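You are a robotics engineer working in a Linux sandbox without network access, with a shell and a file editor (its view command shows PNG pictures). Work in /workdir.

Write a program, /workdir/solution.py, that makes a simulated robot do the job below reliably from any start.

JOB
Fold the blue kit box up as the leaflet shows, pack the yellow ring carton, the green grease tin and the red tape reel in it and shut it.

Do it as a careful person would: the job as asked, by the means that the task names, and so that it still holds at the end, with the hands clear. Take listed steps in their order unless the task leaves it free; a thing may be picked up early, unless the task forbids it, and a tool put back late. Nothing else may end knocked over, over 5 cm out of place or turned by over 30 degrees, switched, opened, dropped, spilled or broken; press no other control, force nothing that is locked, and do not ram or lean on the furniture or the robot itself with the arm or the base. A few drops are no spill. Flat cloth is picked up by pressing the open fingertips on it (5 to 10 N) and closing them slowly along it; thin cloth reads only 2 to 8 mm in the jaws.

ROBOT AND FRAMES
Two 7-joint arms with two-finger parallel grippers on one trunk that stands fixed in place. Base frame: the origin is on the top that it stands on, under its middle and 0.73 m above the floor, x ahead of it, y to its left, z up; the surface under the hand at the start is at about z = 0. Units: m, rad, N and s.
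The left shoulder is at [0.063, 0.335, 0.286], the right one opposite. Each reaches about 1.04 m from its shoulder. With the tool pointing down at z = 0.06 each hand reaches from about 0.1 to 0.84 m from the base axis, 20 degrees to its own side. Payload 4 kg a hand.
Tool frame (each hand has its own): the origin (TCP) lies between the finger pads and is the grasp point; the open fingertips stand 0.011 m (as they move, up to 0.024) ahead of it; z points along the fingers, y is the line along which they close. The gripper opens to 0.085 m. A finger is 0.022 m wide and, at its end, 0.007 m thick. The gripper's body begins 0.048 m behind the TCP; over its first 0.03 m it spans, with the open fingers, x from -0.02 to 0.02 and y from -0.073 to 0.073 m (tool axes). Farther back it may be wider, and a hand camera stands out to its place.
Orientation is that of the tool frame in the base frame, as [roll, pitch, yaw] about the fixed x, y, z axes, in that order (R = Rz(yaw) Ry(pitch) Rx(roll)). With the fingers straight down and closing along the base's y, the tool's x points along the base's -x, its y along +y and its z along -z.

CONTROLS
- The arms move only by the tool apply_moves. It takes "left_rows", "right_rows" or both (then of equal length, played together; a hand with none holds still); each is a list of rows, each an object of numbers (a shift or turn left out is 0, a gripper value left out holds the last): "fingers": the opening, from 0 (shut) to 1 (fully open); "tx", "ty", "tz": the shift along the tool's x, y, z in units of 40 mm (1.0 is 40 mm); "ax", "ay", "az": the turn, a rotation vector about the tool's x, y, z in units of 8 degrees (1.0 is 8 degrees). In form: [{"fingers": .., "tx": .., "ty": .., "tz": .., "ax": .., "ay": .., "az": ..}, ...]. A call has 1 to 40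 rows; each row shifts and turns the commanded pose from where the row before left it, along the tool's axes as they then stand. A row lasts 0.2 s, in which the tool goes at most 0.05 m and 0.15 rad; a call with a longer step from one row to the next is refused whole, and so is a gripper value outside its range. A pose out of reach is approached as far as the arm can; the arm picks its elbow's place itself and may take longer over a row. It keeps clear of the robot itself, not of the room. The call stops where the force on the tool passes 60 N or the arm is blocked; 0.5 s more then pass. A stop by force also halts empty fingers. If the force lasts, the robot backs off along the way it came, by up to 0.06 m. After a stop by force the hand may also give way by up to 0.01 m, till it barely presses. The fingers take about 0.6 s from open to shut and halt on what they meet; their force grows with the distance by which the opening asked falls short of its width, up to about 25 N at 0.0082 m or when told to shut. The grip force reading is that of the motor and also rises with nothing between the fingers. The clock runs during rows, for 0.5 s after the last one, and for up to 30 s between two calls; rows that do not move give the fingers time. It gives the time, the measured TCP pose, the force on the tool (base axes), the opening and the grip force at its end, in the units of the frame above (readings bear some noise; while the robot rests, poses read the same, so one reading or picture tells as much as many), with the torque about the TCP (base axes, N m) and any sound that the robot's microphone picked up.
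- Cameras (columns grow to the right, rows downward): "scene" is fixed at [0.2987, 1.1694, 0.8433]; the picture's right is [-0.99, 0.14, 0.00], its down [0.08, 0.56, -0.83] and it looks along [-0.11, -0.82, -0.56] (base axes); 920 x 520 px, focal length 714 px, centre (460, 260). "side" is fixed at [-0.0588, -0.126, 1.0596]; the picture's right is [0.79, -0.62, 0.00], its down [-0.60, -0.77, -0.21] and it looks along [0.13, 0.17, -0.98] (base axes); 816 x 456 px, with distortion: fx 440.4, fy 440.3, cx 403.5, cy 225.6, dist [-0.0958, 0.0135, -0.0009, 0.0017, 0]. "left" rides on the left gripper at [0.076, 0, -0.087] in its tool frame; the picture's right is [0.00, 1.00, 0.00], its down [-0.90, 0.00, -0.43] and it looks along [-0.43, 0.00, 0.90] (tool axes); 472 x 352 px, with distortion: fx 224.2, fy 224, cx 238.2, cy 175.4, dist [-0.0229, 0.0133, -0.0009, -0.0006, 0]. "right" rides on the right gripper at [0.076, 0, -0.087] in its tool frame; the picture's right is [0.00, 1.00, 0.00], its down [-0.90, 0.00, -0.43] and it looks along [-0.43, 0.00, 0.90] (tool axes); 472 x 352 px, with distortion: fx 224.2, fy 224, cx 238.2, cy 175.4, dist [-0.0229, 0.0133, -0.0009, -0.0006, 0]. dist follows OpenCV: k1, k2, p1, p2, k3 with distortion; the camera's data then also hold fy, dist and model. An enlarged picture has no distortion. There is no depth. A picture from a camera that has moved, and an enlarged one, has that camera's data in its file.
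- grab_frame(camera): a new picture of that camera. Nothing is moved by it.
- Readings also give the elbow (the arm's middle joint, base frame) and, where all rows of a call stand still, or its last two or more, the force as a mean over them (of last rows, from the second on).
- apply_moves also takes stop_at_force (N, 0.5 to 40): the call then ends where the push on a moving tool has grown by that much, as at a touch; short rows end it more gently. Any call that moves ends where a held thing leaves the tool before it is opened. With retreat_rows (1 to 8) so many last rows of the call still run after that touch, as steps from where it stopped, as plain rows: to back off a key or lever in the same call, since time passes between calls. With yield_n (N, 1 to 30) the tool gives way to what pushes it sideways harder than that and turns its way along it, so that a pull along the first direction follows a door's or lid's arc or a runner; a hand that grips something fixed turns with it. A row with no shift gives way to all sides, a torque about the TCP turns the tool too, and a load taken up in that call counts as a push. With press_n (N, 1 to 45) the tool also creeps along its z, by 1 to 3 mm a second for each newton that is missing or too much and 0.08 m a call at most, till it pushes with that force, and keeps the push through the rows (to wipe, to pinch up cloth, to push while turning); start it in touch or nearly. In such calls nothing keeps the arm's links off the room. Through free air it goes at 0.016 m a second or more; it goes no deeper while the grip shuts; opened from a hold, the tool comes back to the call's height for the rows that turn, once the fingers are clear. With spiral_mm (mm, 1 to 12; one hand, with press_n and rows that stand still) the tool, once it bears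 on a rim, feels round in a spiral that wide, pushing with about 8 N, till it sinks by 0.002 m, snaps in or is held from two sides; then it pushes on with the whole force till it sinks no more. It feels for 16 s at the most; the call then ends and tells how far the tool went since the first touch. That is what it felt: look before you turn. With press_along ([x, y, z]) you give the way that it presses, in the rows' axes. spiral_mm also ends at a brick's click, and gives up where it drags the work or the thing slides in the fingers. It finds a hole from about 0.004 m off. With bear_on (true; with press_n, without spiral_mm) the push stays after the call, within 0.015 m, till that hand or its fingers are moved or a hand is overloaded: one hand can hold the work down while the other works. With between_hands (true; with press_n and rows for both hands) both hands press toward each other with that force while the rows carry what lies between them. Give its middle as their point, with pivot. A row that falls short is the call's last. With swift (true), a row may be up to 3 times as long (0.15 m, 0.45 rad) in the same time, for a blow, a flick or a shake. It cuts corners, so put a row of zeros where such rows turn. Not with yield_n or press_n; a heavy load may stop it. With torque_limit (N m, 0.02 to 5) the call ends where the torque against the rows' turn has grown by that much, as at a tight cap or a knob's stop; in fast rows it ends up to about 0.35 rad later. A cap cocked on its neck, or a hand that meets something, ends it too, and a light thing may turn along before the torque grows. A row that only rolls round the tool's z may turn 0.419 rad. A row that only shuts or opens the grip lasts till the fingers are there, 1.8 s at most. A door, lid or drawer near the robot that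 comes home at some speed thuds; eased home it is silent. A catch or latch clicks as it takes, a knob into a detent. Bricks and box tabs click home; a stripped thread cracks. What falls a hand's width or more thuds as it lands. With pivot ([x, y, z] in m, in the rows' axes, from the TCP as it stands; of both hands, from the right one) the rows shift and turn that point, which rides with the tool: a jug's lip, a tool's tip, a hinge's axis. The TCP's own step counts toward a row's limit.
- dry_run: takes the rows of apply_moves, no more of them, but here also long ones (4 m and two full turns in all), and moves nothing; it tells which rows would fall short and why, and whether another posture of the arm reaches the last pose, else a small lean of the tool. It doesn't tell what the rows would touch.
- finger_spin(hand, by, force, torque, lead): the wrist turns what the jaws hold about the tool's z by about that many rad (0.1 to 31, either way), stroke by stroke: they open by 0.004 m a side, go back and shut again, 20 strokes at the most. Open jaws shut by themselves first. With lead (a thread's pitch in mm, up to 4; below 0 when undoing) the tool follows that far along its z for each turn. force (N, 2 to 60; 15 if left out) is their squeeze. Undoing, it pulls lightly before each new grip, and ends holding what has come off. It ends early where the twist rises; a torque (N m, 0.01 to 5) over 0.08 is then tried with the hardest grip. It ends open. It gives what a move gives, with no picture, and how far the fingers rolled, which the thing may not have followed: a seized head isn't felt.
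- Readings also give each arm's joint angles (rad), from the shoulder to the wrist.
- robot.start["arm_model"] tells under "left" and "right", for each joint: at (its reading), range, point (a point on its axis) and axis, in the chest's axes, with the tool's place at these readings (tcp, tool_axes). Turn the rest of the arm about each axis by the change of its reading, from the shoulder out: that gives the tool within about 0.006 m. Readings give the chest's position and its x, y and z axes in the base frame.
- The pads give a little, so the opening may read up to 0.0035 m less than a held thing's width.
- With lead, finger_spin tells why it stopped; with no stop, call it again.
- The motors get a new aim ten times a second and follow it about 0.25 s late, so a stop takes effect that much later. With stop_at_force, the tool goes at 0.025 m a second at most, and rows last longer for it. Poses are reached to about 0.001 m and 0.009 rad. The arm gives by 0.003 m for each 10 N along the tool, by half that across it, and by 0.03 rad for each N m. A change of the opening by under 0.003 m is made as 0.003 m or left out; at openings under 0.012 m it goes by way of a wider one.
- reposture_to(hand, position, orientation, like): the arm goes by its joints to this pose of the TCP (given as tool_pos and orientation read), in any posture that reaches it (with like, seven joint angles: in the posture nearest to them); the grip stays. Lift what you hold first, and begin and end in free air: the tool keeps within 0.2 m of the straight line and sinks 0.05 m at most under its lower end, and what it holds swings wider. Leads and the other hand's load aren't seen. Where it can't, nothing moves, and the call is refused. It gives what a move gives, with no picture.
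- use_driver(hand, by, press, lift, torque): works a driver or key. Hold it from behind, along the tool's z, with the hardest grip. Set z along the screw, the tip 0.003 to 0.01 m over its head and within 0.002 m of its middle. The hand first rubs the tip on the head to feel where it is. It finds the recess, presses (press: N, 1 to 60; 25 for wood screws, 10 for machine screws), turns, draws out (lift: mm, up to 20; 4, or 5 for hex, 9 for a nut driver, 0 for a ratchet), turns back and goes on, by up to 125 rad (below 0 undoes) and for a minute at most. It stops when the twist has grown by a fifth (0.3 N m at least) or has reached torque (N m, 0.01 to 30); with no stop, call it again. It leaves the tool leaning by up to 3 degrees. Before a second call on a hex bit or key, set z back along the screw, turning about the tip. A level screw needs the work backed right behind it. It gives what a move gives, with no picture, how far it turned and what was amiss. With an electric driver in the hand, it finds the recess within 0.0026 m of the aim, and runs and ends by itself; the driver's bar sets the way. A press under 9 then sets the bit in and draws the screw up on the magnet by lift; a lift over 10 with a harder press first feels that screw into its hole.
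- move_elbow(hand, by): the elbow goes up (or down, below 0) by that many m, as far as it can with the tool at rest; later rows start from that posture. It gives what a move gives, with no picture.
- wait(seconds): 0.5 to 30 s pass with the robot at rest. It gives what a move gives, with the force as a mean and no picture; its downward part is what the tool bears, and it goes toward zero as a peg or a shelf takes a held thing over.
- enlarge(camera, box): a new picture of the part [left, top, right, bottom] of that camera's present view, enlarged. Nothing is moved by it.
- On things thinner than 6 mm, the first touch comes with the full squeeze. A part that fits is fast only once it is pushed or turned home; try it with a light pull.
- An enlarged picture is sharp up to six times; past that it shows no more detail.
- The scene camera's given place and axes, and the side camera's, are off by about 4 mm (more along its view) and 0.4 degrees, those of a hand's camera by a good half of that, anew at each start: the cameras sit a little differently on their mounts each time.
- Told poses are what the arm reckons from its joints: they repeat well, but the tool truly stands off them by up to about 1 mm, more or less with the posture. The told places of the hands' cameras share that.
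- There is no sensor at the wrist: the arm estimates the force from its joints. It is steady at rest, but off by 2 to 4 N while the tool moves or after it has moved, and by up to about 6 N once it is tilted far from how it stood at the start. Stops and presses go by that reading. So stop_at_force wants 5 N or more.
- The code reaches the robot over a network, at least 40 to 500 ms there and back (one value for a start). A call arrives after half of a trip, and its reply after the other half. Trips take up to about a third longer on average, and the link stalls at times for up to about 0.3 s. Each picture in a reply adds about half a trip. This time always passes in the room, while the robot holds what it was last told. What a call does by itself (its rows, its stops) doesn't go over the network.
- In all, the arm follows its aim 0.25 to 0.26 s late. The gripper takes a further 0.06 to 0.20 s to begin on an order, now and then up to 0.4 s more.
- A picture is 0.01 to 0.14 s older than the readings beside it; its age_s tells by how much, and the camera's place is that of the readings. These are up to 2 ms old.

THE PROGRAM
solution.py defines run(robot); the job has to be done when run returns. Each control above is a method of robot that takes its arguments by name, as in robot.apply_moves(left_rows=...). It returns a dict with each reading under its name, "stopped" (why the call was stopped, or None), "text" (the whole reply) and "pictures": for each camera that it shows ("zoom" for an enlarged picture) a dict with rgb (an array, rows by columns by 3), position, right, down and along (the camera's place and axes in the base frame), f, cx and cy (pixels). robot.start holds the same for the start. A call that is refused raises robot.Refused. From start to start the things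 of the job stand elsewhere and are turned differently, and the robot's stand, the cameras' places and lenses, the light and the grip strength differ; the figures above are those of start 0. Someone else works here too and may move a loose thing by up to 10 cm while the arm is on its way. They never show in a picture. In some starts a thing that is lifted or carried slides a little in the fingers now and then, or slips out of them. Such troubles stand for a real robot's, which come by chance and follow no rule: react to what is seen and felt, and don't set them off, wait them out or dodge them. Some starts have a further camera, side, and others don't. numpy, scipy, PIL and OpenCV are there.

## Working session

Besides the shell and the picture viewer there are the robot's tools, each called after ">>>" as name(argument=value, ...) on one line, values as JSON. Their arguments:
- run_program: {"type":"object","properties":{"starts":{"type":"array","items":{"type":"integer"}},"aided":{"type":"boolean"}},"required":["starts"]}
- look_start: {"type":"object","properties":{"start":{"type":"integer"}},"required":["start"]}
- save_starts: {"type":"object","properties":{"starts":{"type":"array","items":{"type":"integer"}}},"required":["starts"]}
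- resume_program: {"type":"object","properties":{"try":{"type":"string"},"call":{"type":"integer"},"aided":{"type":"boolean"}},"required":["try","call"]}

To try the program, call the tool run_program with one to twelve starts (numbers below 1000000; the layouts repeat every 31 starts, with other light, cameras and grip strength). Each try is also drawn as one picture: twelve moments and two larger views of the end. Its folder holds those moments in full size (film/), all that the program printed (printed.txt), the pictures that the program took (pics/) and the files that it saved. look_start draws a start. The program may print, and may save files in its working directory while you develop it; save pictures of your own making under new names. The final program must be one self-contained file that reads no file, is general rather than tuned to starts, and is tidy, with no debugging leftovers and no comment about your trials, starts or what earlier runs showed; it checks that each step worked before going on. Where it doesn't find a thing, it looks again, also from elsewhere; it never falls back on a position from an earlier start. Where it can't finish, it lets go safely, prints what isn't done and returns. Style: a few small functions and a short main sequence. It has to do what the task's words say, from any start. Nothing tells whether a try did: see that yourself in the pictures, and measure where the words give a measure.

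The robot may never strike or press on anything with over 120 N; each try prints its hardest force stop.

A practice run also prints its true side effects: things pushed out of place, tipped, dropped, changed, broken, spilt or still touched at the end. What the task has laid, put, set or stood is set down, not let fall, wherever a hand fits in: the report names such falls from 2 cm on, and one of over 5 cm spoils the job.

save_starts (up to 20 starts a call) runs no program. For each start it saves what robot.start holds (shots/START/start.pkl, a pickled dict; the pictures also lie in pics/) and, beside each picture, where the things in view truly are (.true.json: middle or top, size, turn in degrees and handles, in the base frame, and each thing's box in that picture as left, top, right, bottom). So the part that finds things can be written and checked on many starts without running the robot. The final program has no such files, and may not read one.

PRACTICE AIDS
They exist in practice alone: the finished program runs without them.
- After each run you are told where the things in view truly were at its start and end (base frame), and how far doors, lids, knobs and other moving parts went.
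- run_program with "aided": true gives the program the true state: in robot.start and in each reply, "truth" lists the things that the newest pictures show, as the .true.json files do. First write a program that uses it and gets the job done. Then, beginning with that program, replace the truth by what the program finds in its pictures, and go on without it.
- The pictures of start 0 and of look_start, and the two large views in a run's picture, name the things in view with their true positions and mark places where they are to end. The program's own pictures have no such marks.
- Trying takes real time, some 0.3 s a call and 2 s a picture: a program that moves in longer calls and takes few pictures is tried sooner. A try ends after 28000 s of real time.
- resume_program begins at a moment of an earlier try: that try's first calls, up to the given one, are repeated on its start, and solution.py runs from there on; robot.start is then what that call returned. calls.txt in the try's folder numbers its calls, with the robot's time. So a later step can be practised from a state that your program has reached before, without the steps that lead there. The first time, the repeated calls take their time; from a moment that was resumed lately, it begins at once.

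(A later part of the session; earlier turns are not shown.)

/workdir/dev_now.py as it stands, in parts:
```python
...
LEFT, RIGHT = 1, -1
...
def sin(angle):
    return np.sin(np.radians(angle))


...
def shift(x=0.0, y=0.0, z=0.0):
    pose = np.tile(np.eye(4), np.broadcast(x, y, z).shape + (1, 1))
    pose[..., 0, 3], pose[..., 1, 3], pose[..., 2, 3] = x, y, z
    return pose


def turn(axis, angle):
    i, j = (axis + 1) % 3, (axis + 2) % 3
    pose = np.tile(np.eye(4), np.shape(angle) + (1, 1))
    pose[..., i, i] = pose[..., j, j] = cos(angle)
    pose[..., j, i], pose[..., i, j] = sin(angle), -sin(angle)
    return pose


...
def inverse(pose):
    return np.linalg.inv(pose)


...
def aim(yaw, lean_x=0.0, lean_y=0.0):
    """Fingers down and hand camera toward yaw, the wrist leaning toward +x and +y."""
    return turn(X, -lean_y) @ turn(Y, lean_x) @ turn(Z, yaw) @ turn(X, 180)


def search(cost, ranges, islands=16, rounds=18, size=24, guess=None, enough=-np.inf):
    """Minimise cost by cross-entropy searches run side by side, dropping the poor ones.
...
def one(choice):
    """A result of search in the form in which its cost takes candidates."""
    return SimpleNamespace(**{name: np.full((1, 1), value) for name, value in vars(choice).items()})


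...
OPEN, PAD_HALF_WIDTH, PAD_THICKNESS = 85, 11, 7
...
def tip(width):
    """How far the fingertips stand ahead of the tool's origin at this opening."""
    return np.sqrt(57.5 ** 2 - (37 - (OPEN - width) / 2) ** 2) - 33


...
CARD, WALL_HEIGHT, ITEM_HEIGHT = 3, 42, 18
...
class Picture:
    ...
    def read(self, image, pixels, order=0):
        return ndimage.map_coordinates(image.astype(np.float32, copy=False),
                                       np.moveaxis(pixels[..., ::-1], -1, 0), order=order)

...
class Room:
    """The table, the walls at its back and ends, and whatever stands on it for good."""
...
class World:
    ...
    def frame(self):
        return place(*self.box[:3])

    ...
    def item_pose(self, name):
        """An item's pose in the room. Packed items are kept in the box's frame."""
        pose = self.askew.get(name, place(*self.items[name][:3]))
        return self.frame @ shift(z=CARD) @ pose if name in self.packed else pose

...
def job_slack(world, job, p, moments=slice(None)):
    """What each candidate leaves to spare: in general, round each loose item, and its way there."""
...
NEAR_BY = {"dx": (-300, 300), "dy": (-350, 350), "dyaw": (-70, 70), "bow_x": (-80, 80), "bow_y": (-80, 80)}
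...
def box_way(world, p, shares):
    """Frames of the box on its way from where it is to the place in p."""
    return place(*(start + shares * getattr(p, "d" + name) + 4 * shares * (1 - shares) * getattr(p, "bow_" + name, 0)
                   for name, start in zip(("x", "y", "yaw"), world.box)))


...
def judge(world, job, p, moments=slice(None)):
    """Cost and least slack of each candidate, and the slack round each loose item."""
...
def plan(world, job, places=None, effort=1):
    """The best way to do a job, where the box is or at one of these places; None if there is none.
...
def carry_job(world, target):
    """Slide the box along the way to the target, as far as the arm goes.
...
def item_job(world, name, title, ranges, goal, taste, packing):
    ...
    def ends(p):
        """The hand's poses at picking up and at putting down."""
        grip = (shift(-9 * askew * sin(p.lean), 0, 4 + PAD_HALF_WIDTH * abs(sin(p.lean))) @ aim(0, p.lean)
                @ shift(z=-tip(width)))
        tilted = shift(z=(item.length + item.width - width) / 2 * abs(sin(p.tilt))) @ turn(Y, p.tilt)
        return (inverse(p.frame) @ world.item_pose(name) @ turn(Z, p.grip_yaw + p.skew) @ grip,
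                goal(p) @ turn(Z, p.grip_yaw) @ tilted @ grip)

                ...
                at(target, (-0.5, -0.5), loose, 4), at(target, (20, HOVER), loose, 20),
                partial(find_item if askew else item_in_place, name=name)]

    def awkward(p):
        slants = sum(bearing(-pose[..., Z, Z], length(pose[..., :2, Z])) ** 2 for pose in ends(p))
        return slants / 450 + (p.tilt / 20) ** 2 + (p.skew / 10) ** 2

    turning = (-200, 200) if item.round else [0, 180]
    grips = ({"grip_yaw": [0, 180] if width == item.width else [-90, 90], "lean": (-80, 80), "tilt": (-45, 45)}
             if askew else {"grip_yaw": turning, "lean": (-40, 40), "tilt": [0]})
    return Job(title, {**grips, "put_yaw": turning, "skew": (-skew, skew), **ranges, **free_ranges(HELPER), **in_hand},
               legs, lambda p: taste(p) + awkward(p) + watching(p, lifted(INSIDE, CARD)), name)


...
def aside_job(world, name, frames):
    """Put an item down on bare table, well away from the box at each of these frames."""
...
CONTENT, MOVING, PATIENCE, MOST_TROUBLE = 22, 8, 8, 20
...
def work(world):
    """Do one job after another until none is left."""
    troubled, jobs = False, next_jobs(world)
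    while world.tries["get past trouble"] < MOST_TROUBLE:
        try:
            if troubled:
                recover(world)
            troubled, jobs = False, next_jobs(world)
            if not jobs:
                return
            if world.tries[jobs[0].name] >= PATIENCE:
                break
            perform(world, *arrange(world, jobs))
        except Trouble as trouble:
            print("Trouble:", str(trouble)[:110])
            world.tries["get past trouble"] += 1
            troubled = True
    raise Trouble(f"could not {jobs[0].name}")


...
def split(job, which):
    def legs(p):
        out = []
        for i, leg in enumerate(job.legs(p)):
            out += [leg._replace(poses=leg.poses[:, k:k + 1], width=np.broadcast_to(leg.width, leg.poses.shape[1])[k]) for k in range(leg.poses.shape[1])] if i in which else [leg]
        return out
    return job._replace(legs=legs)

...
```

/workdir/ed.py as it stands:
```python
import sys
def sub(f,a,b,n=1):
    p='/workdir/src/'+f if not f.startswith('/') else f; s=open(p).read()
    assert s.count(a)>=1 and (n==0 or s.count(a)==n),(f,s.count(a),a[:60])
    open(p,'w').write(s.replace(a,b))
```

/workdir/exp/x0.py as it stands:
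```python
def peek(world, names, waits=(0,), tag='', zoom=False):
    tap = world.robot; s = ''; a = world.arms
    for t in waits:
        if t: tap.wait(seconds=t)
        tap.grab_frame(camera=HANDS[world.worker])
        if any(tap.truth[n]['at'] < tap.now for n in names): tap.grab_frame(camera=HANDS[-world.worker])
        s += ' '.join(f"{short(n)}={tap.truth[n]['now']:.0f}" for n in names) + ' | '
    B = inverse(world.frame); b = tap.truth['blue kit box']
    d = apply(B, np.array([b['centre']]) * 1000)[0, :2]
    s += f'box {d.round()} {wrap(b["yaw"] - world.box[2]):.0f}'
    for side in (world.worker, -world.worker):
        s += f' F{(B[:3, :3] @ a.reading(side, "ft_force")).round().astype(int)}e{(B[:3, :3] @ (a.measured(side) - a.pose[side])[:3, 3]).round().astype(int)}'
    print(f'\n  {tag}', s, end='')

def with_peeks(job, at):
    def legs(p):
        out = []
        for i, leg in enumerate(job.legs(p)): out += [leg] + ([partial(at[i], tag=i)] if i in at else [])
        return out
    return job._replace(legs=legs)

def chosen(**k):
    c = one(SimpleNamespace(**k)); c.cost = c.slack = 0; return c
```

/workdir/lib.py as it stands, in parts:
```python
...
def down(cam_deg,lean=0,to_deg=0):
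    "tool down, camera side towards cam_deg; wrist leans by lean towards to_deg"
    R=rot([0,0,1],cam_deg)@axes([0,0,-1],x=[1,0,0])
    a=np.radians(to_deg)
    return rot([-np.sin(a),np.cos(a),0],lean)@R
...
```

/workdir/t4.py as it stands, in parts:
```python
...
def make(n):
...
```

>>> resume_program(try="134_start278", call=383, aided=true)

```text
start 278: the program ran to its end; ended at 2425 s after 797 calls; force stops 0; side effects: yellow ring carton was let fall 3 cm into its place; picture: runs/136_start278/film.png
truly, at the start (base frame, m): blue kit box middle [0.243, 0.266, 0.002], turned 152.0 degrees; yellow ring carton middle [0.208, 0.552, 0.009], turned -59.0 degrees; blue kit box inside top [0.242, 0.264, 0.003], turned 152.0 degrees; green grease tin middle [0.208, -0.167, 0.009], turned -93.0 degrees; red tape reel middle [0.127, -0.168, 0.009], turned -44.0 degrees; leaflet middle [0.49, 0.121, 0.133], turned -91.0 degrees; blue kit box inner wall middle [0.311, 0.396, 0.002], turned to 0.0 degrees (shut 90.0, open 0.0); blue kit box left back ear middle [0.286, 0.13, 0.002], turned to 0.0 degrees (shut 90.0, open 0.0); blue kit box wall top middle [0.3, 0.376, 0.002], turned to 0.0 degrees (shut 90.0, open 0.0); blue kit box left lid wing middle [0.231, 0.046, 0.002], turned to 0.0 degrees (shut 90.0, open 0.0); blue kit box left front ear middle [0.38, 0.31, 0.002], turned to 0.0 degrees (shut 90.0, open 0.0); blue kit box front wall middle [0.29, 0.355, 0.002], turned to -0.0 degrees (shut 90.0, open 0.0); blue kit box left side middle [0.332, 0.219, 0.002], turned to 0.0 degrees (shut 90.0, open 0.0); blue kit box right front ear middle [0.201, 0.403, 0.002], turned to 0.0 degrees (shut 90.0, open 0.0); blue kit box back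 wall middle [0.196, 0.176, 0.002], turned to -0.0 degrees (shut 90.0, open 0.0); blue kit box lid middle [0.151, 0.091, 0.002], turned to 0.0 degrees (shut 90.0, open 0.0)
truly, at the end (base frame, m): blue kit box middle [0.299, 0.377, 0.002], turned 173.0 degrees; yellow ring carton middle [0.201, 0.404, 0.021], turned 85.0 degrees; blue kit box inside top [0.299, 0.375, 0.003], turned 173.0 degrees; green grease tin middle [0.329, 0.394, 0.012], turned 39.0 degrees; red tape reel middle [0.267, 0.416, 0.012], turned -22.0 degrees; blue kit box right back ear middle [0.231, 0.307, 0.02], turned to 90.3 degrees (shut 90.0, open 0.0); blue kit box wall top middle [0.309, 0.455, 0.04], turned to 94.1 degrees (shut 90.0, open 0.0); blue kit box front wall middle [0.31, 0.458, 0.021], turned to 89.3 degrees (shut 90.0, open 0.0); blue kit box right side middle [0.219, 0.387, 0.021], turned to 91.3 degrees (shut 90.0, open 0.0); blue kit box inner wall middle [0.309, 0.451, 0.021], turned to 84.8 degrees (shut 90.0, open 0.0); blue kit box right lid wing middle [0.201, 0.206, 0.066], turned to 95.8 degrees (shut 90.0, open 0.0); blue kit box back wall middle [0.286, 0.278, 0.01], turned to 26.1 degrees (shut 90.0, open 0.0); blue kit box lid middle [0.275, 0.193, 0.052], turned to -0.5 degrees (shut 90.0, open 0.0); blue kit box left back ear middle [0.347, 0.291, 0.021], turned to 89.5 degrees (shut 90.0, open 0.0); blue kit box left lid wing middle [0.35, 0.187, 0.066], turned to 97.9 degrees (shut 90.0, open 0.0); blue kit box left side middle [0.38, 0.366, 0.021], turned to 90.5 degrees (shut 90.0, open 0.0)
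truly, parts that move: blue kit box inner wall turns from 90 (shut) to 0 (open) degrees: 0 at the start, 0 to 84.8 on the way, 84.8 at the end; blue kit box left back ear turns from 90 (shut) to 0 (open) degrees: 0 at the start, 0 to 89.5 on the way, 89.5 at the end; blue kit box wall top turns from 90 (shut) to 0 (open) degrees: 0 at the start, 0 to 94.2 on the way, 94.1 at the end; blue kit box left lid wing turns from 90 (shut) to 0 (open) degrees: 0 at the start, 0 to 97.9 on the way, 97.9 at the end; blue kit box left front ear turns from 90 (shut) to 0 (open) degrees: 0 at the start, 0 to 89.5 on the way, 89.5 at the end; blue kit box front wall turns from 90 (shut) to 0 (open) degrees: -0 at the start, -0 to 89.3 on the way, 89.3 at the end; blue kit box left side turns from 90 (shut) to 0 (open) degrees: 0 at the start, 0 to 90.6 on the way, 90.5 at the end; blue kit box right front ear turns from 90 (shut) to 0 (open) degrees: 0 at the start, 0 to 89.5 on the way, 89.5 at the end
)Trouble: no way was found to set the ring carton aside
 (rton [204. 406.  12.] tilt 0 share 0.43) (rton [201. 404.  22.] tilt 87 share 0.83)Trouble: no way was found to set the ring carton aside
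 (rton [206. 404.  12.] tilt 0 share 0.56) (rton [201. 404.  23.] tilt 88 share 0.83)Trouble: no way was found to set the ring carton aside
 (rton [200. 405.  12.] tilt 0 share 0.43) (rton [202. 404.  23.] tilt 90 share 0.79)Trouble: no way was found to set the ring carton aside
 (rton [199. 406.  11.] tilt 0 share 0.47) (rton [201. 403.  23.] tilt 88 share 0.82)Trouble: no way was found to set the ring carton aside
 (rton [199. 403.   9.] tilt 0 share 0.51) (rton [202. 403.  23.] tilt 89 share 0.85)Trouble: no way was found to set the ring carton aside
 (rton [206. 403.  12.] tilt 0 share 0.61) (rton [201. 404.  22.] tilt 89 share 0.82)Trouble: no way was found to set the ring carton aside
 (rton [198. 407.  12.] tilt 0 share 0.49) (rton [201. 404.  22.] tilt 90 share 0.80)Trouble: no way was found to set the ring carton aside
 (rton [199. 403.   9.] tilt 0 share 0.65) (rton [201. 403.  22.] tilt 89 share 0.85)Trouble: no way was found to set the ring carton aside
 (rton [200. 405.  10.] tilt 0 share 0.56) (rton [202. 404.  23.] tilt 89 share 0.82)Trouble: no way was found to set the ring carton aside
 (rton [199. 405.  12.] tilt 0 share 0.51) (rton [201. 404.  24.] tilt 88 share 0.83)Trouble: no way was found to set the ring carton aside
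 (rton [199. 405.  12.] tilt 0 share 0.53) (rton [199. 404.  29.] tilt 31 share 0.66) (rton [200. 405.  12.] tilt 0 share 0.49) (rton [201. 404.  23.] tilt 85 share 0.82)Trouble: no way was found to set the ring carton aside
 (rton [200. 405.  11.] tilt 0 share 0.43) (rton [201. 403.  22.] tilt 86 share 0.82)Trouble: no way was found to set the ring carton aside
 (rton [198. 406.  12.] tilt 0 share 0.41) (rton [201. 404.  23.] tilt 88 share 0.84)Trouble: no way was found to set the ring carton aside
 (rton [198. 406.  12.] tilt 0 share 0.52) (rton [201. 404.  22.] tilt 88 share 0.83)Trouble: no way was found to set the ring carton aside
 (rton [199. 405.  12.] tilt 0 share 0.46) (rton [201. 404.  22.] tilt 88 share 0.82)Trouble: no way was found to set the ring carton aside
 (rton [196. 405.  12.] tilt 0 share 0.53) (rton [201. 405.  23.] tilt 85 share 0.83)Trouble: no way was found to set the ring carton aside
Gave up (could not set the ring carton aside). Not done: packing the ring carton, shutting the lid.
end 2425s cpu 1443
```

```bash
cd /workdir; cut -c1-900 runs/136_start278/printed.txt | head -14; cat > p136.py <<'EOF'
import sys; sys.argv=['x']; exec(open('t4.py').read().split("if __name__")[0])
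s=pickle.load(open('w278.pkl','rb')); L=pickle.load(open('runs/136_start278/log.pkl','rb'))
f,w=make(30); vars(w).update(L['states'][-3]['world']); w.room=Room.__new__(Room); vars(w.room).update(s['room']); w.stuck=0
print(w.box,w.askew)
def why(job,p):
    p.frame=box_way(w,p,1.0) if hasattr(p,'dx') else w.frame[None,None]; slack,loose,way=job_slack(w,job,p)
    print('   ',np.ravel(slack).round(),loose,{k:round(float(v[0,0])) for k,v in vars(p).items() if np.shape(v)==(1,1) and not k.endswith('-1')})
job=aside_job(w,'ring carton',w.frame[None])
best,cost=search(lambda p: judge(w,job,p)[0],{"side":[LEFT,RIGHT],**job.ranges},islands=16,rounds=24); print(cost); why(job,one(best))
c=plan(w,job,NEAR_BY,2); print(c and (c.cost,c.slack,c.in_the_way))
if c:
    why(job,c); j=carry_job(w,c); best,cost=search(lambda p: judge(w,j,p)[0],{"side":[LEFT,RIGHT],**j.ranges},islands=16,rounds=24); print(cost); why(j,one(best))
EOF
./mk2 exp/r1.py exp/x0.py exp/x6.py; cp solution.py dev_now.py; time timeout 100 python p136.py
```

```text
 (reel [187. 252.  12.] tilt 0 share 0.25) (reel [190. 262.  27.] tilt 90 share 0.80)[28] move R2/12 [36] set reel L18/3 put {'lean': -60, 'tilt': 33, 'grip_yaw': 0} [0.406, 0.54, 0.022] [-1.3 -0.3  4.7] (reel [413. 540.  10.] tilt 0 share 0.92) (reel [413. 540.  10.] tilt 2 share 0.92) [65] pack reel L5/14 <74 cruise<travel<perform9 l[256,550,82]F[0,1,-1] r[298,-40,284]F[1,2,2]> Trouble: stopped in row 8 (left hand): the held thing left the tool; the commanded pose is now the measured one
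 (reel [270. 551.   9.] tilt 0 share 0.89) (reel [269. 551.  10.] tilt 1 share 0.89)[109] pack reel L7/10 !LOST ; Trouble: the box is not as it was
 !LOST ;[140] set reel L5/15 <142 cruise<travel<perform l[279,382,102]F[1,-2,-2] r[213,33,257]F[1,0,1]> Trouble: stopped in row 6 (left hand): the held thing left the tool; the commanded pose is now the measured one
 (reel [260. 380.   9.] tilt 0 share 0.91) (reel [260. 380.   9.] tilt 0 share 0.91)[173] pack reel L6/13 [193] move L4/12 STOP before shut the lid [89, 89, 90, 25, 0, 56, 90, 90, 89, 96, 92, 90, 90, 95]

== ring carton 71 10 45
no plan
[201] pack carton R13/-0 STOP before shut the lid [89, 89, 90, 25, 0, 56, 90, 90, 89, 96, 91, 90, 90, 94]

== grease tin 70 -20 45
no plan
[221] pack tin L5/4 STOP before shut the lid [89, 90, 90, 25, 0, 58, 89, 90, 90, 95, 94, 90, 89, 97]

== ring carton 88 0 45
[299.7 375.3 172.7  88.9  93.   91.   25.7   0.2  57.7  91.1  90.1  89.4  97.   91.6  90.   90.2  95.7] {'ring carton': array([[ -0.1,   0. ,  -1. , 210.1],
       [ -1. ,   0. ,   0.1, 403.2],
       [  0. ,   1. ,   0. ,  21.8],
       [  0. ,   0. ,   0. ,   1. ]])}
526.9524377935205
    [-81. -29.  13.  -5.  65.  22.  67.  38.  15. 332. 200. 408. 106.] {} {'side': 1, 'grip_yaw': 90, 'lean': 26, 'tilt': -8, 'put_yaw': -27, 'skew': 0, 'x': 373, 'y': 587}
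None
real	0m4.044s
user	0m3.491s
sys	0m0.400s
```

```bash
cd /workdir; cat > /tmp/e2.py <<'EOF'
import sys; sys.path.insert(0,'/workdir')
from ed import sub
sub('d_jobs.py','''        return (inverse(p.frame) @ world.item_pose(name) @ turn(Z, p.grip_yaw + p.skew) @ grip,
''','''        flipped = shift(z=ITEM_HEIGHT / 2) @ turn(Y, p.flip) @ shift(z=-ITEM_HEIGHT / 2)
        return (inverse(p.frame) @ world.item_pose(name) @ turn(Z, p.grip_yaw + p.skew) @ flipped @ grip,
''')
sub('d_jobs.py','''    grips = ({"grip_yaw": [0, 180] if width == item.width else [-90, 90], "lean": (-80, 80), "tilt": (-45, 45)}
             if askew else {"grip_yaw": turning, "lean": (-40, 40), "tilt": [0]})
''','''    grips = {"grip_yaw": turning, "lean": (-40, 40), "tilt": [0], "flip": [0]}
    if askew:
        grips = {"grip_yaw": [0, 180] if width == item.width else [-90, 90],
                 "lean": (-95, 95), "tilt": (-52, 52), "flip": [0, 180]}
''')
sub('e_main.py','if world.tries[jobs[0].name] >= PATIENCE:','if world.tries[jobs[0].name] >= PATIENCE or world.stuck > 4:')
EOF
python /tmp/e2.py; cat >> p136.py <<'EOF'
for effort in (1,2,3,4):
    t=time.time(); c=plan(w,job,effort=effort); print(effort,c and (c.cost,c.slack,c.in_the_way),time.time()-t)
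    if c: why(job,c)
EOF
./mk2 exp/r1.py exp/x0.py exp/x6.py; cp solution.py dev_now.py; time timeout 100 python p136.py | tail -12; timeout 60 python - <<'EOF'
import sys; sys.argv=['x']
exec(open('p272.py').read().split("if __name__=='__main__':\n  for")[0])
for st in (0,1,2,3):
    w.stuck=st; job=aside_job(w,'ring carton',w.frame[None]); c=plan(w,job,effort=3); print(st,c and (round(c.cost),round(c.slack),c.in_the_way))
EOF
```

```text
       [  0. ,   1. ,   0. ,  21.8],
       [  0. ,   0. ,   0. ,   1. ]])}
93.47764886770705
    [ -0.  30.  12.  44.  50. -16.  68.  44.  18. 336. 200. 304.  42.] {} {'side': 1, 'grip_yaw': 90, 'lean': -72, 'tilt': 34, 'flip': 180, 'put_yaw': 172, 'skew': 0, 'x': 444, 'y': 572}
(np.float64(54.7067082797893), np.float64(2.157024383544922), ['ring carton'])
    [  32.   28.   11.   25.   80.    2.   88.   54.   22.  392.  200. 1084.  246.] {} {'side': 1, 'grip_yaw': 90, 'lean': -56, 'tilt': 38, 'flip': 180, 'put_yaw': -153, 'skew': 0, 'x': 481, 'y': 648, 'dx': 94, 'dy': 253, 'dyaw': -66, 'bow_x': 28, 'bow_y': 61}
3.989652113258777
    [ 19.  15.  13.  69. 113.  72.  29.  37.  15. 232. 200.  91.  25.] {'ring carton': array([111.8], dtype=float32)} {'side': 1, 'share': 1, 'wall': -1, 'camera': 1, 'along': 15, 'roll': 1}
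1 None 0.4589107036590576
2 None 0.8287029266357422
3 None 1.2164978981018066
4 None 1.7461771965026855
0 (26, 3, [])
1 (26, 3, [])
2 (27, 3, [])
3 (25, 3, [])
real	0m8.815s
user	0m8.116s
sys	0m0.588s
```

```bash
cd /workdir; cat > /tmp/e3.py <<'EOF'
import sys; sys.path.insert(0,'/workdir')
from ed import sub
sub('d_jobs.py','''        """The hand's poses at picking up and at putting down."""
        grip = (shift(-9 * askew * sin(p.lean), 0, 4 + PAD_HALF_WIDTH * abs(sin(p.lean))) @ aim(0, p.lean)
                @ shift(z=-tip(width)))
''','''        """The hand's poses at picking up and at putting down. An item on edge is gripped round its middle."""
        slope = sin(p.lean)
        grip = (shift(-9 * askew * slope, 0, 4 + (PAD_HALF_WIDTH - 6 * askew * slope ** 2) * abs(slope))
                @ aim(0, p.lean) @ shift(z=-tip(width)))
''')
EOF
python /tmp/e3.py; sed -i 's/^for effort in (1,2,3,4):/for w.stuck,effort in ((0,2),(0,4),(1,2),(1,4)):/' p136.py; ./mk2 exp/r1.py exp/x0.py exp/x6.py; cp solution.py dev_now.py; timeout 100 python p136.py | tail -7 | cut -c1-250; cp -r src src_bak14; cat src/[a-e]_*.py > solution.py; cp solution.py final_v3.py; awk 'length>120' solution.py; python -m pyflakes solution.py 2>&1 | head; python -c "import solution"; wc -l solution.py
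```

```text
    [  18.   31.   12.   31.   67.   24.   42.   54.   22.  351.  200. 1105.  328.] {} {'side': 1, 'grip_yaw': 90, 'lean': -59, 'tilt': 40, 'flip': 180, 'put_yaw': -80, 'skew': 0, 'x': 131, 'y': 673, 'dx': -38, 'dy': 198, 'dyaw': 62, 'bow_x': -62, 'b
2.8308798540128692
    [ 15.  15.  14.  69. 171.  72.  25.  37.  15. 225. 200.  64.  23.] {'ring carton': array([60.], dtype=float32)} {'side': 1, 'share': 1, 'wall': -1, 'camera': 1, 'along': 13, 'roll': 3}
2 None 1.7405884265899658
4 None 3.4421050548553467
2 None 1.822028398513794
4 None 3.495388984680176
python3.13: No module named pyflakes
2178 solution.py
```

```bash
cd /workdir; cat >> p136.py <<'EOF'
w.stuck=0
for k in range(3):
    c=plan(w,job,NEAR_BY,3); print('near',c and (round(c.cost),round(c.slack),c.in_the_way,[round(getattr(c,n).item()) for n in NEAR_BY]))
best,cost=search(lambda p: judge(w,job,p)[0],{"side":[LEFT,RIGHT],**job.ranges},islands=64,rounds=40); print(cost); why(job,one(best))
EOF
timeout 100 python p136.py | tail -5 | cut -c1-250
```

```text
near (24, 5, [], [-108, -195, 8, 58, -7])
near (15, 11, [], [-81, -223, -1, 30, -8])
near (18, 14, [], [-37, -341, -3, 9, 1])
59.973937548104686
    [  0.  36.  15.  56.  50.  -8.  43.  41.  16. 221. 200.  53.  37.] {} {'side': 1, 'grip_yaw': 90, 'lean': -71, 'tilt': 47, 'flip': 180, 'put_yaw': -80, 'skew': 0, 'x': 32, 'y': 648}
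```

```bash
cd /workdir; cmp solution.py final_v3.py; ls runs | sed 's/.*start//' | sort -n | uniq | awk '$1>247' | tr '\n' ' '
```

```text
267 268 269 270 271 272 273 274 275 276 277 278 
```

>>> run_program(starts=[298,303,305,309,289,280,283,285,292,295,300,307], aided=false)

```text
start 298: the program ran to its end; ended at 778 s after 378 calls; force stops 0; side effects: none; picture: runs/137_start298/film.png
truly, at the start (base frame, m): blue kit box middle [0.081, -0.159, 0.002], turned -173.0 degrees; yellow ring carton middle [0.082, 0.14, 0.009], turned 101.0 degrees; blue kit box inside top [0.081, -0.16, 0.003], turned -173.0 degrees; green grease tin middle [0.24, -0.564, 0.009], turned -24.0 degrees; red tape reel middle [0.09, -0.592, 0.009], turned -161.0 degrees; leaflet middle [0.458, -0.293, 0.133], turned -87.0 degrees; blue kit box left front ear middle [0.169, -0.045, 0.002], turned to 0.0 degrees (shut 90.0, open 0.0); blue kit box left side middle [0.181, -0.147, 0.002], turned to 0.0 degrees (shut 90.0, open 0.0); blue kit box left back ear middle [0.193, -0.247, 0.002], turned to 0.0 degrees (shut 90.0, open 0.0); blue kit box front wall middle [0.069, -0.058, 0.002], turned to -0.0 degrees (shut 90.0, open 0.0); blue kit box wall top middle [0.066, -0.035, 0.002], turned to 0.0 degrees (shut 90.0, open 0.0); blue kit box inner wall middle [0.064, -0.013, 0.002], turned to 0.0 degrees (shut 90.0, open 0.0)
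truly, at the end (base frame, m): blue kit box middle [0.373, 0.221, 0.002], turned 160.0 degrees; yellow ring carton middle [0.358, 0.179, 0.012], turned 160.0 degrees; blue kit box inside top [0.372, 0.219, 0.003], turned 160.0 degrees; green grease tin middle [0.414, 0.227, 0.012], turned -132.0 degrees; red tape reel middle [0.351, 0.246, 0.012], turned -87.0 degrees; leaflet middle [0.458, -0.293, 0.133], turned -87.0 degrees; blue kit box wall top middle [0.4, 0.295, 0.04], turned to 94.7 degrees (shut 90.0, open 0.0); blue kit box lid flap middle [0.397, 0.287, 0.026], turned to 86.0 degrees (shut 90.0, open 0.0); blue kit box front wall middle [0.401, 0.298, 0.021], turned to 89.3 degrees (shut 90.0, open 0.0); blue kit box inner wall middle [0.398, 0.291, 0.021], turned to 84.3 degrees (shut 90.0, open 0.0); blue kit box left front ear middle [0.453, 0.275, 0.02], turned to 89.5 degrees (shut 90.0, open 0.0); blue kit box right front ear middle [0.346, 0.314, 0.021], turned to 89.5 degrees (shut 90.0, open 0.0); white wheel adapter middle [0.295, 0.4, 0.03], turned -20.0 degrees; blue kit box lid middle [0.371, 0.214, 0.041], turned to 93.1 degrees (shut 90.0, open 0.0); blue kit box left lid wing middle [0.442, 0.191, 0.026], turned to 96.2 degrees (shut 90.0, open 0.0); blue kit box left side middle [0.449, 0.193, 0.021], turned to 91.9 degrees (shut 90.0, open 0.0)
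truly, parts that move: blue kit box left front ear turns from 90 (shut) to 0 (open) degrees: 0 at the start, -41.5 to 91 on the way, 89.5 at the end; blue kit box left side turns from 90 (shut) to 0 (open) degrees: 0 at the start, 0 to 146.9 on the way, 91.9 at the end; blue kit box left back ear turns from 90 (shut) to 0 (open) degrees: 0 at the start, -41.5 to 92.2 on the way, 89.4 at the end; blue kit box front wall turns from 90 (shut) to 0 (open) degrees: -0 at the start, -0 to 90.7 on the way, 89.3 at the end; blue kit box wall top turns from 90 (shut) to 0 (open) degrees: 0 at the start, 0 to 95 on the way, 94.7 at the end; blue kit box inner wall turns from 90 (shut) to 0 (open) degrees: 0 at the start, 0 to 101.2 on the way, 84.3 at the end; blue kit box lid flap turns from 90 (shut) to 0 (open) degrees: 0 at the start, 0 to 103.9 on the way, 86 at the end; blue kit box left lid wing turns from 90 (shut) to 0 (open) degrees: 0 at the start, 0 to 163.7 on the way, 96.2 at the end
The box is folded, packed and shut.

start 303: the program ran to its end; ended at 798 s after 382 calls; force stops 0; side effects: none; picture: runs/137_start303/film.png
truly, at the start (base frame, m): blue kit box middle [0.149, -0.158, 0.002], turned 164.0 degrees; yellow ring carton middle [-0.005, 0.222, 0.009], turned 54.0 degrees; blue kit box inside top [0.148, -0.16, 0.003], turned 164.0 degrees; green grease tin middle [0.132, -0.552, 0.009], turned -173.0 degrees; red tape reel middle [0.292, -0.361, 0.009], turned -136.0 degrees; leaflet middle [0.471, -0.248, 0.133], turned -91.0 degrees; blue kit box left front ear middle [0.273, -0.087, 0.002], turned to 0.0 degrees (shut 90.0, open 0.0); blue kit box left side middle [0.246, -0.185, 0.002], turned to 0.0 degrees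 (shut 90.0, open 0.0); blue kit box inner wall middle [0.188, -0.017, 0.002], turned to 0.0 degrees (shut 90.0, open 0.0); blue kit box wall top middle [0.182, -0.039, 0.002], turned to 0.0 degrees (shut 90.0, open 0.0); blue kit box front wall middle [0.176, -0.061, 0.002], turned to -0.0 degrees (shut 90.0, open 0.0); blue kit box left back ear middle [0.219, -0.282, 0.002], turned to 0.0 degrees (shut 90.0, open 0.0); blue kit box left lid wing middle [0.183, -0.375, 0.002], turned to 0.0 degrees (shut 90.0, open 0.0); blue kit box right front ear middle [0.079, -0.032, 0.002], turned to 0.0 degrees (shut 90.0, open 0.0); blue kit box back wall middle [0.121, -0.256, 0.002], turned to -0.0 degrees (shut 90.0, open 0.0)
truly, at the end (base frame, m): blue kit box middle [0.353, 0.264, 0.002], turned 170.0 degrees; yellow ring carton middle [0.346, 0.225, 0.012], turned 170.0 degrees; blue kit box inside top [0.353, 0.262, 0.003], turned 170.0 degrees; green grease tin middle [0.376, 0.285, 0.012], turned 172.0 degrees; red tape reel middle [0.314, 0.293, 0.012], turned -115.0 degrees; leaflet middle [0.471, -0.248, 0.133], turned -91.0 degrees
truly, parts that move: blue kit box left front ear turns from 90 (shut) to 0 (open) degrees: 0 at the start, -39.5 to 92.7 on the way, 89.5 at the end; blue kit box left side turns from 90 (shut) to 0 (open) degrees: 0 at the start, 0 to 147.2 on the way, 89.6 at the end; blue kit box inner wall turns from 90 (shut) to 0 (open) degrees: 0 at the start, 0 to 96.6 on the way, 87.9 at the end; blue kit box wall top turns from 90 (shut) to 0 (open) degrees: 0 at the start, 0 to 91.2 on the way, 91.1 at the end; blue kit box front wall turns from 90 (shut) to 0 (open) degrees: -0 at the start, -0 to 90.8 on the way, 89.2 at the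 end; blue kit box left back ear turns from 90 (shut) to 0 (open) degrees: 0 at the start, -39.5 to 90.1 on the way, 89.2 at the end; blue kit box left lid wing turns from 90 (shut) to 0 (open) degrees: 0 at the start, 0 to 161.8 on the way, 95.6 at the end; blue kit box right front ear turns from 90 (shut) to 0 (open) degrees: 0 at the start, -41.2 to 93.3 on the way, 89.5 at the end
The box is folded, packed and shut.

start 305: the program ran to its end; ended at 1057 s after 510 calls; force stops 0; side effects: none; picture: runs/137_start305/film.png
truly, at the start (base frame, m): blue kit box middle [0.05, -0.165, 0.002], turned 5.0 degrees; yellow ring carton middle [0.174, -0.435, 0.009], turned 96.0 degrees; blue kit box inside top [0.05, -0.163, 0.003], turned 5.0 degrees; green grease tin middle [0.072, 0.201, 0.009], turned 55.0 degrees; red tape reel middle [0.229, 0.181, 0.009], turned 151.0 degrees
truly, at the end (base frame, m): blue kit box middle [0.221, -0.392, 0.002], turned -4.0 degrees; blue kit box inside top [0.221, -0.391, 0.003], turned -4.0 degrees; green grease tin middle [0.189, -0.409, 0.012], turned 48.0 degrees; red tape reel middle [0.258, -0.42, 0.012], turned 94.0 degrees; blue kit box right lid wing middle [0.296, -0.394, 0.026], turned to 95.9 degrees (shut 90.0, open 0.0); blue kit box right front ear middle [0.272, -0.475, 0.02], turned to 89.5 degrees (shut 90.0, open 0.0); blue kit box right side middle [0.302, -0.398, 0.021], turned to 91.1 degrees (shut 90.0, open 0.0); blue kit box wall top middle [0.215, -0.471, 0.04], turned to 93.5 degrees (shut 90.0, open 0.0); blue kit box lid flap middle [0.215, -0.462, 0.026], turned to 86.1 degrees (shut 90.0, open 0.0); blue kit box lid middle [0.221, -0.385, 0.041], turned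 to 93.0 degrees (shut 90.0, open 0.0); blue kit box front wall middle [0.214, -0.474, 0.021], turned to 89.2 degrees (shut 90.0, open 0.0); blue kit box inner wall middle [0.215, -0.467, 0.021], turned to 85.4 degrees (shut 90.0, open 0.0)
truly, parts that move: blue kit box right front ear turns from 90 (shut) to 0 (open) degrees: 0 at the start, -41.3 to 97.6 on the way, 89.5 at the end; blue kit box right back ear turns from 90 (shut) to 0 (open) degrees: 0 at the start, -41.4 to 90.1 on the way, 89.3 at the end; blue kit box right side turns from 90 (shut) to 0 (open) degrees: 0 at the start, 0 to 146.7 on the way, 91.1 at the end; blue kit box right lid wing turns from 90 (shut) to 0 (open) degrees: 0 at the start, 0 to 161.3 on the way, 95.9 at the end; blue kit box inner wall turns from 90 (shut) to 0 (open) degrees: 0 at the start, 0 to 101.1 on the way, 85.4 at the end; blue kit box wall top turns from 90 (shut) to 0 (open) degrees: 0 at the start, 0 to 93.7 on the way, 93.5 at the end; blue kit box front wall turns from 90 (shut) to 0 (open) degrees: -0 at the start, -0.1 to 90.8 on the way, 89.2 at the end; blue kit box back wall turns from 90 (shut) to 0 (open) degrees: -0 at the start, -0.2 to 90.6 on the way, 86.7 at the end
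Trouble: stopped in row 6 (right hand): the held thing left the tool; the commanded pose is now the measured one
The box is folded, packed and shut.

start 309: the program ran to its end; ended at 896 s after 371 calls; force stops 0; side effects: none; picture: runs/137_start309/film.png
truly, at the start (base frame, m): blue kit box middle [0.243, 0.266, 0.002], turned 152.0 degrees; yellow ring carton middle [0.208, 0.552, 0.009], turned -59.0 degrees; blue kit box inside top [0.242, 0.264, 0.003], turned 152.0 degrees; green grease tin middle [0.208, -0.167, 0.009], turned -93.0 degrees; red tape reel middle [0.127, -0.168, 0.009], turned -44.0 degrees; leaflet middle [0.49, 0.121, 0.133], turned -91.0 degrees; blue kit box left back ear middle [0.286, 0.13, 0.002], turned to 0.0 degrees (shut 90.0, open 0.0); blue kit box left lid wing middle [0.231, 0.046, 0.002], turned to 0.0 degrees (shut 90.0, open 0.0); blue kit box left side middle [0.332, 0.219, 0.002], turned to 0.0 degrees (shut 90.0, open 0.0); white wheel adapter middle [0.295, 0.8, 0.03], turned -20.0 degrees; blue kit box inner wall middle [0.311, 0.396, 0.002], turned to 0.0 degrees (shut 90.0, open 0.0); blue kit box back wall middle [0.196, 0.176, 0.002], turned to -0.0 degrees (shut 90.0, open 0.0); blue kit box lid middle [0.151, 0.091, 0.002], turned to 0.0 degrees (shut 90.0, open 0.0); blue kit box wall top middle [0.3, 0.376, 0.002], turned to 0.0 degrees (shut 90.0, open 0.0); blue kit box left front ear middle [0.38, 0.31, 0.002], turned to 0.0 degrees (shut 90.0, open 0.0); blue kit box front wall middle [0.29, 0.355, 0.002], turned to -0.0 degrees (shut 90.0, open 0.0)
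truly, at the end (base frame, m): blue kit box middle [0.284, 0.176, 0.002], turned 180.0 degrees; yellow ring carton middle [0.285, 0.137, 0.012], turned 179.0 degrees; blue kit box inside top [0.284, 0.174, 0.003], turned 180.0 degrees; green grease tin middle [0.304, 0.198, 0.012], turned 1.0 degrees; red tape reel middle [0.244, 0.198, 0.012], turned -112.0 degrees; white wheel adapter middle [0.295, 0.8, 0.03], turned -20.0 degrees
truly, parts that move: blue kit box left back ear turns from 90 (shut) to 0 (open) degrees: 0 at the start, -40.8 to 90.1 on the way, 89.3 at the end; blue kit box left lid wing turns from 90 (shut) to 0 (open) degrees: 0 at the start, 0 to 163.1 on the way, 94 at the end; blue kit box left side turns from 90 (shut) to 0 (open) degrees: 0 at the start, 0 to 147.8 on the way, 89.9 at the end; blue kit box inner wall turns from 90 (shut) to 0 (open) degrees: 0 at the start, 0 to 104.1 on the way, 84.2 at the end; blue kit box back wall turns from 90 (shut) to 0 (open) degrees: -0 at the start, -0.2 to 90.6 on the way, 86.7 at the end; blue kit box lid turns from 90 (shut) to 0 (open) degrees: 0 at the start, -0.8 to 92.6 on the way, 92.6 at the end; blue kit box wall top turns from 90 (shut) to 0 (open) degrees: 0 at the start, 0 to 94.9 on the way, 94.7 at the end; blue kit box left front ear turns from 90 (shut) to 0 (open) degrees: 0 at the start, -40.8 to 90 on the way, 89.5 at the end
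The box is folded, packed and shut.

start 289: the program ran to its end; ended at 917 s after 441 calls; force stops 0; side effects: none; picture: runs/137_start289/film.png
truly, at the start (base frame, m): blue kit box middle [0.138, 0.168, 0.002], turned 6.0 degrees; yellow ring carton middle [0.131, -0.155, 0.009], turned 42.0 degrees; blue kit box inside top [0.137, 0.17, 0.003], turned 6.0 degrees; green grease tin middle [0.247, 0.491, 0.009], turned -49.0 degrees; red tape reel middle [0.133, 0.536, 0.009], turned -20.0 degrees; blue kit box right front ear middle [0.249, 0.077, 0.002], turned to 0.0 degrees (shut 90.0, open 0.0); blue kit box right side middle [0.238, 0.179, 0.002], turned to 0.0 degrees (shut 90.0, open 0.0); blue kit box inner wall middle [0.154, 0.022, 0.002], turned to 0.0 degrees (shut 90.0, open 0.0); blue kit box wall top middle [0.151, 0.044, 0.002], turned to 0.0 degrees (shut 90.0, open 0.0); blue kit box front wall middle [0.149, 0.067, 0.002], turned to -0.0 degrees (shut 90.0, open 0.0); blue kit box right lid wing middle [0.207, 0.377, 0.002], turned to 0.0 degrees (shut 90.0, open 0.0); blue kit box right back ear middle [0.227, 0.279, 0.002], turned to 0.0 degrees (shut 90.0, open 0.0); blue kit box left front ear middle [0.049, 0.055, 0.002], turned to 0.0 degrees (shut 90.0, open 0.0); blue kit box lid flap middle [0.105, 0.455, 0.002], turned to 0.0 degrees (shut 90.0, open 0.0); blue kit box back wall middle [0.126, 0.268, 0.002], turned to -0.0 degrees (shut 90.0, open 0.0); blue kit box lid middle [0.116, 0.364, 0.002], turned to 0.0 degrees (shut 90.0, open 0.0)
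truly, at the end (base frame, m): blue kit box middle [0.22, 0.247, 0.002], turned 1.0 degrees; yellow ring carton middle [0.219, 0.283, 0.012], turned -179.0 degrees; blue kit box inside top [0.22, 0.249, 0.003], turned 1.0 degrees; green grease tin middle [0.195, 0.218, 0.012], turned -43.0 degrees; red tape reel middle [0.254, 0.228, 0.012], turned 180.0 degrees; blue kit box right back ear middle [0.278, 0.326, 0.021], turned to 89.3 degrees (shut 90.0, open 0.0); blue kit box right lid wing middle [0.297, 0.253, 0.026], turned to 91.3 degrees (shut 90.0, open 0.0); blue kit box right side middle [0.302, 0.248, 0.021], turned to 90.2 degrees (shut 90.0, open 0.0); blue kit box back wall middle [0.219, 0.33, 0.021], turned to 86.7 degrees (shut 90.0, open 0.0); blue kit box lid middle [0.22, 0.254, 0.04], turned to 93.2 degrees (shut 90.0, open 0.0)
truly, parts that move: blue kit box right front ear turns from 90 (shut) to 0 (open) degrees: 0 at the start, -39.3 to 93.7 on the way, 89.5 at the end; blue kit box right side turns from 90 (shut) to 0 (open) degrees: 0 at the start, 0 to 144.5 on the way, 90.2 at the end; blue kit box inner wall turns from 90 (shut) to 0 (open) degrees: 0 at the start, 0 to 100.3 on the way, 85.6 at the end; blue kit box wall top turns from 90 (shut) to 0 (open) degrees: 0 at the start, 0 to 93.8 on the way, 93.4 at the end; blue kit box front wall turns from 90 (shut) to 0 (open) degrees: -0 at the start, -0 to 90.8 on the way, 89.2 at the end; blue kit box right lid wing turns from 90 (shut) to 0 (open) degrees: 0 at the start, 0 to 164.4 on the way, 91.3 at the end; blue kit box right back ear turns from 90 (shut) to 0 (open) degrees: 0 at the start, -39.3 to 96.6 on the way, 89.3 at the end; blue kit box left front ear turns from 90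 (shut) to 0 (open) degrees: 0 at the start, -41.3 to 90.7 on the way, 89.5 at the end
Trouble: stopped in row 12 (right hand): the force on the tool changed by as much as was asked; the commanded pose now 
The box is folded, packed and shut.

start 280: the program ran to its end; ended at 797 s after 417 calls; force stops 0; side effects: none; picture: runs/137_start280/film.png
truly, at the start (base frame, m): blue kit box middle [0.256, -0.273, 0.002], turned -128.0 degrees; yellow ring carton middle [0.01, -0.135, 0.009], turned 41.0 degrees; blue kit box inside top [0.258, -0.274, 0.003], turned -128.0 degrees; green grease tin middle [0.519, -0.548, 0.009], turned 113.0 degrees; red tape reel middle [0.378, -0.621, 0.009], turned 129.0 degrees; leaflet middle [0.423, -0.085, 0.133], turned -49.0 degrees; blue kit box lid flap middle [0.484, -0.451, 0.002], turned to 0.0 degrees (shut 90.0, open 0.0); blue kit box right lid wing middle [0.358, -0.468, 0.002], turned to 0.0 degrees (shut 90.0, open 0.0); blue kit box lid middle [0.412, -0.394, 0.002], turned to 0.0 degrees (shut 90.0, open 0.0); blue kit box left side middle [0.319, -0.193, 0.002], turned to 0.0 degrees (shut 90.0, open 0.0); blue kit box left back ear middle [0.398, -0.255, 0.002], turned to 0.0 degrees (shut 90.0, open 0.0); blue kit box left lid wing middle [0.47, -0.324, 0.002], turned to 0.0 degrees (shut 90.0, open 0.0); blue kit box right back ear middle [0.274, -0.414, 0.002], turned to 0.0 degrees (shut 90.0, open 0.0); blue kit box left front ear middle [0.238, -0.13, 0.002], turned to 0.0 degrees (shut 90.0, open 0.0); blue kit box back wall middle [0.336, -0.335, 0.002], turned to -0.0 degrees (shut 90.0, open 0.0)
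truly, at the end (base frame, m): blue kit box middle [0.318, -0.307, 0.002], turned -139.0 degrees; yellow ring carton middle [0.343, -0.339, 0.012], turned -139.0 degrees; blue kit box inside top [0.319, -0.309, 0.003], turned -139.0 degrees; green grease tin middle [0.324, -0.278, 0.012], turned 42.0 degrees; red tape reel middle [0.273, -0.316, 0.012], turned -68.0 degrees
truly, parts that move: blue kit box lid flap turns from 90 (shut) to 0 (open) degrees: 0 at the start, 0 to 105.6 on the way, 86 at the end; blue kit box right lid wing turns from 90 (shut) to 0 (open) degrees: 0 at the start, 0 to 165.9 on the way, 94.8 at the end; blue kit box lid turns from 90 (shut) to 0 (open) degrees: 0 at the start, -0.5 to 93.2 on the way, 93.2 at the end; blue kit box left side turns from 90 (shut) to 0 (open) degrees: 0 at the start, 0 to 146.4 on the way, 89.9 at the end; blue kit box left back ear turns from 90 (shut) to 0 (open) degrees: 0 at the start, -41.4 to 93.5 on the way, 89.3 at the end; blue kit box left lid wing turns from 90 (shut) to 0 (open) degrees: 0 at the start, 0 to 158.8 on the way, 92.7 at the end; blue kit box right back ear turns from 90 (shut) to 0 (open) degrees: 0 at the start, -41.4 to 95.9 on the way, 89.3 at the end; blue kit box left front ear turns from 90 (shut) to 0 (open) degrees: 0 at the start, -41.4 to 91.2 on the way, 89.5 at the end
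The box is folded, packed and shut.

start 283: the program ran to its end; ended at 971 s after 477 calls; force stops 0; side effects: none; picture: runs/137_start283/film.png
truly, at the start (base frame, m): blue kit box middle [0.208, 0.163, 0.002], turned 149.0 degrees; yellow ring carton middle [0.288, 0.408, 0.009], turned -109.0 degrees; blue kit box inside top [0.207, 0.162, 0.003], turned 149.0 degrees; green grease tin middle [0.261, -0.333, 0.009], turned 90.0 degrees; red tape reel middle [0.042, -0.203, 0.009], turned -18.0 degrees; leaflet middle [0.502, 0.205, 0.133], turned -86.0 degrees; blue kit box left front ear middle [0.347, 0.199, 0.002], turned to 0.0 degrees (shut 90.0, open 0.0); blue kit box inner wall middle [0.283, 0.289, 0.002], turned to 0.0 degrees (shut 90.0, open 0.0); blue kit box wall top middle [0.271, 0.27, 0.002], turned to 0.0 degrees (shut 90.0, open 0.0); blue kit box front wall middle [0.26, 0.25, 0.002], turned to -0.0 degrees (shut 90.0, open 0.0); blue kit box left back ear middle [0.242, 0.025, 0.002], turned to 0.0 degrees (shut 90.0, open 0.0); blue kit box left side middle [0.294, 0.111, 0.002], turned to 0.0 degrees (shut 90.0, open 0.0); blue kit box left lid wing middle [0.183, -0.055, 0.002], turned to 0.0 degrees (shut 90.0, open 0.0); blue kit box right front ear middle [0.174, 0.303, 0.002], turned to 0.0 degrees (shut 90.0, open 0.0); blue kit box back wall middle [0.155, 0.076, 0.002], turned to -0.0 degrees (shut 90.0, open 0.0); blue kit box right side middle [0.121, 0.215, 0.002], turned to 0.0 degrees (shut 90.0, open 0.0)
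truly, at the end (base frame, m): blue kit box middle [0.312, -0.02, 0.002], turned -169.0 degrees; blue kit box inside top [0.312, -0.022, 0.003], turned -169.0 degrees; green grease tin middle [0.333, 0.008, 0.012], turned 174.0 degrees; red tape reel middle [0.276, -0.009, 0.012], turned -9.0 degrees; blue kit box back wall middle [0.327, -0.102, 0.021], turned to 86.7 degrees (shut 90.0, open 0.0); blue kit box left back ear middle [0.384, -0.086, 0.02], turned to 89.3 degrees (shut 90.0, open 0.0); blue kit box right back ear middle [0.269, -0.108, 0.021], turned to 89.3 degrees (shut 90.0, open 0.0)
truly, parts that move: blue kit box left front ear turns from 90 (shut) to 0 (open) degrees: 0 at the start, -76.1 to 91.6 on the way, 89.5 at the end; blue kit box inner wall turns from 90 (shut) to 0 (open) degrees: 0 at the start, 0 to 101 on the way, 85.5 at the end; blue kit box wall top turns from 90 (shut) to 0 (open) degrees: 0 at the start, 0 to 93.6 on the way, 93.5 at the end; blue kit box front wall turns from 90 (shut) to 0 (open) degrees: -0 at the start, -0 to 90.9 on the way, 89.2 at the end; blue kit box left back ear turns from 90 (shut) to 0 (open) degrees: 0 at the start, -76 to 95.1 on the way, 89.3 at the end; blue kit box left side turns from 90 (shut) to 0 (open) degrees: 0 at the start, 0 to 159.7 on the way, 91.2 at the end; blue kit box left lid wing turns from 90 (shut) to 0 (open) degrees: 0 at the start, 0 to 155.9 on the way, 91.8 at the end; blue kit box right front ear turns from 90 (shut) to 0 (open) degrees: 0 at the start, -41.7 to 91.2 on the way, 89.5 at the end
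Trouble: the edge has slipped off the pad
Trouble: the edge has slipped off the pad
Trouble: the edge has slipped off the pad
Trouble: stopped in row 9 (right hand): the arm was blocked (upper arm on something outside); the commanded pose is now
The box is folded, packed and shut.

start 285: the program ran to its end; ended at 803 s after 420 calls; force stops 0; side effects: none; picture: runs/137_start285/film.png
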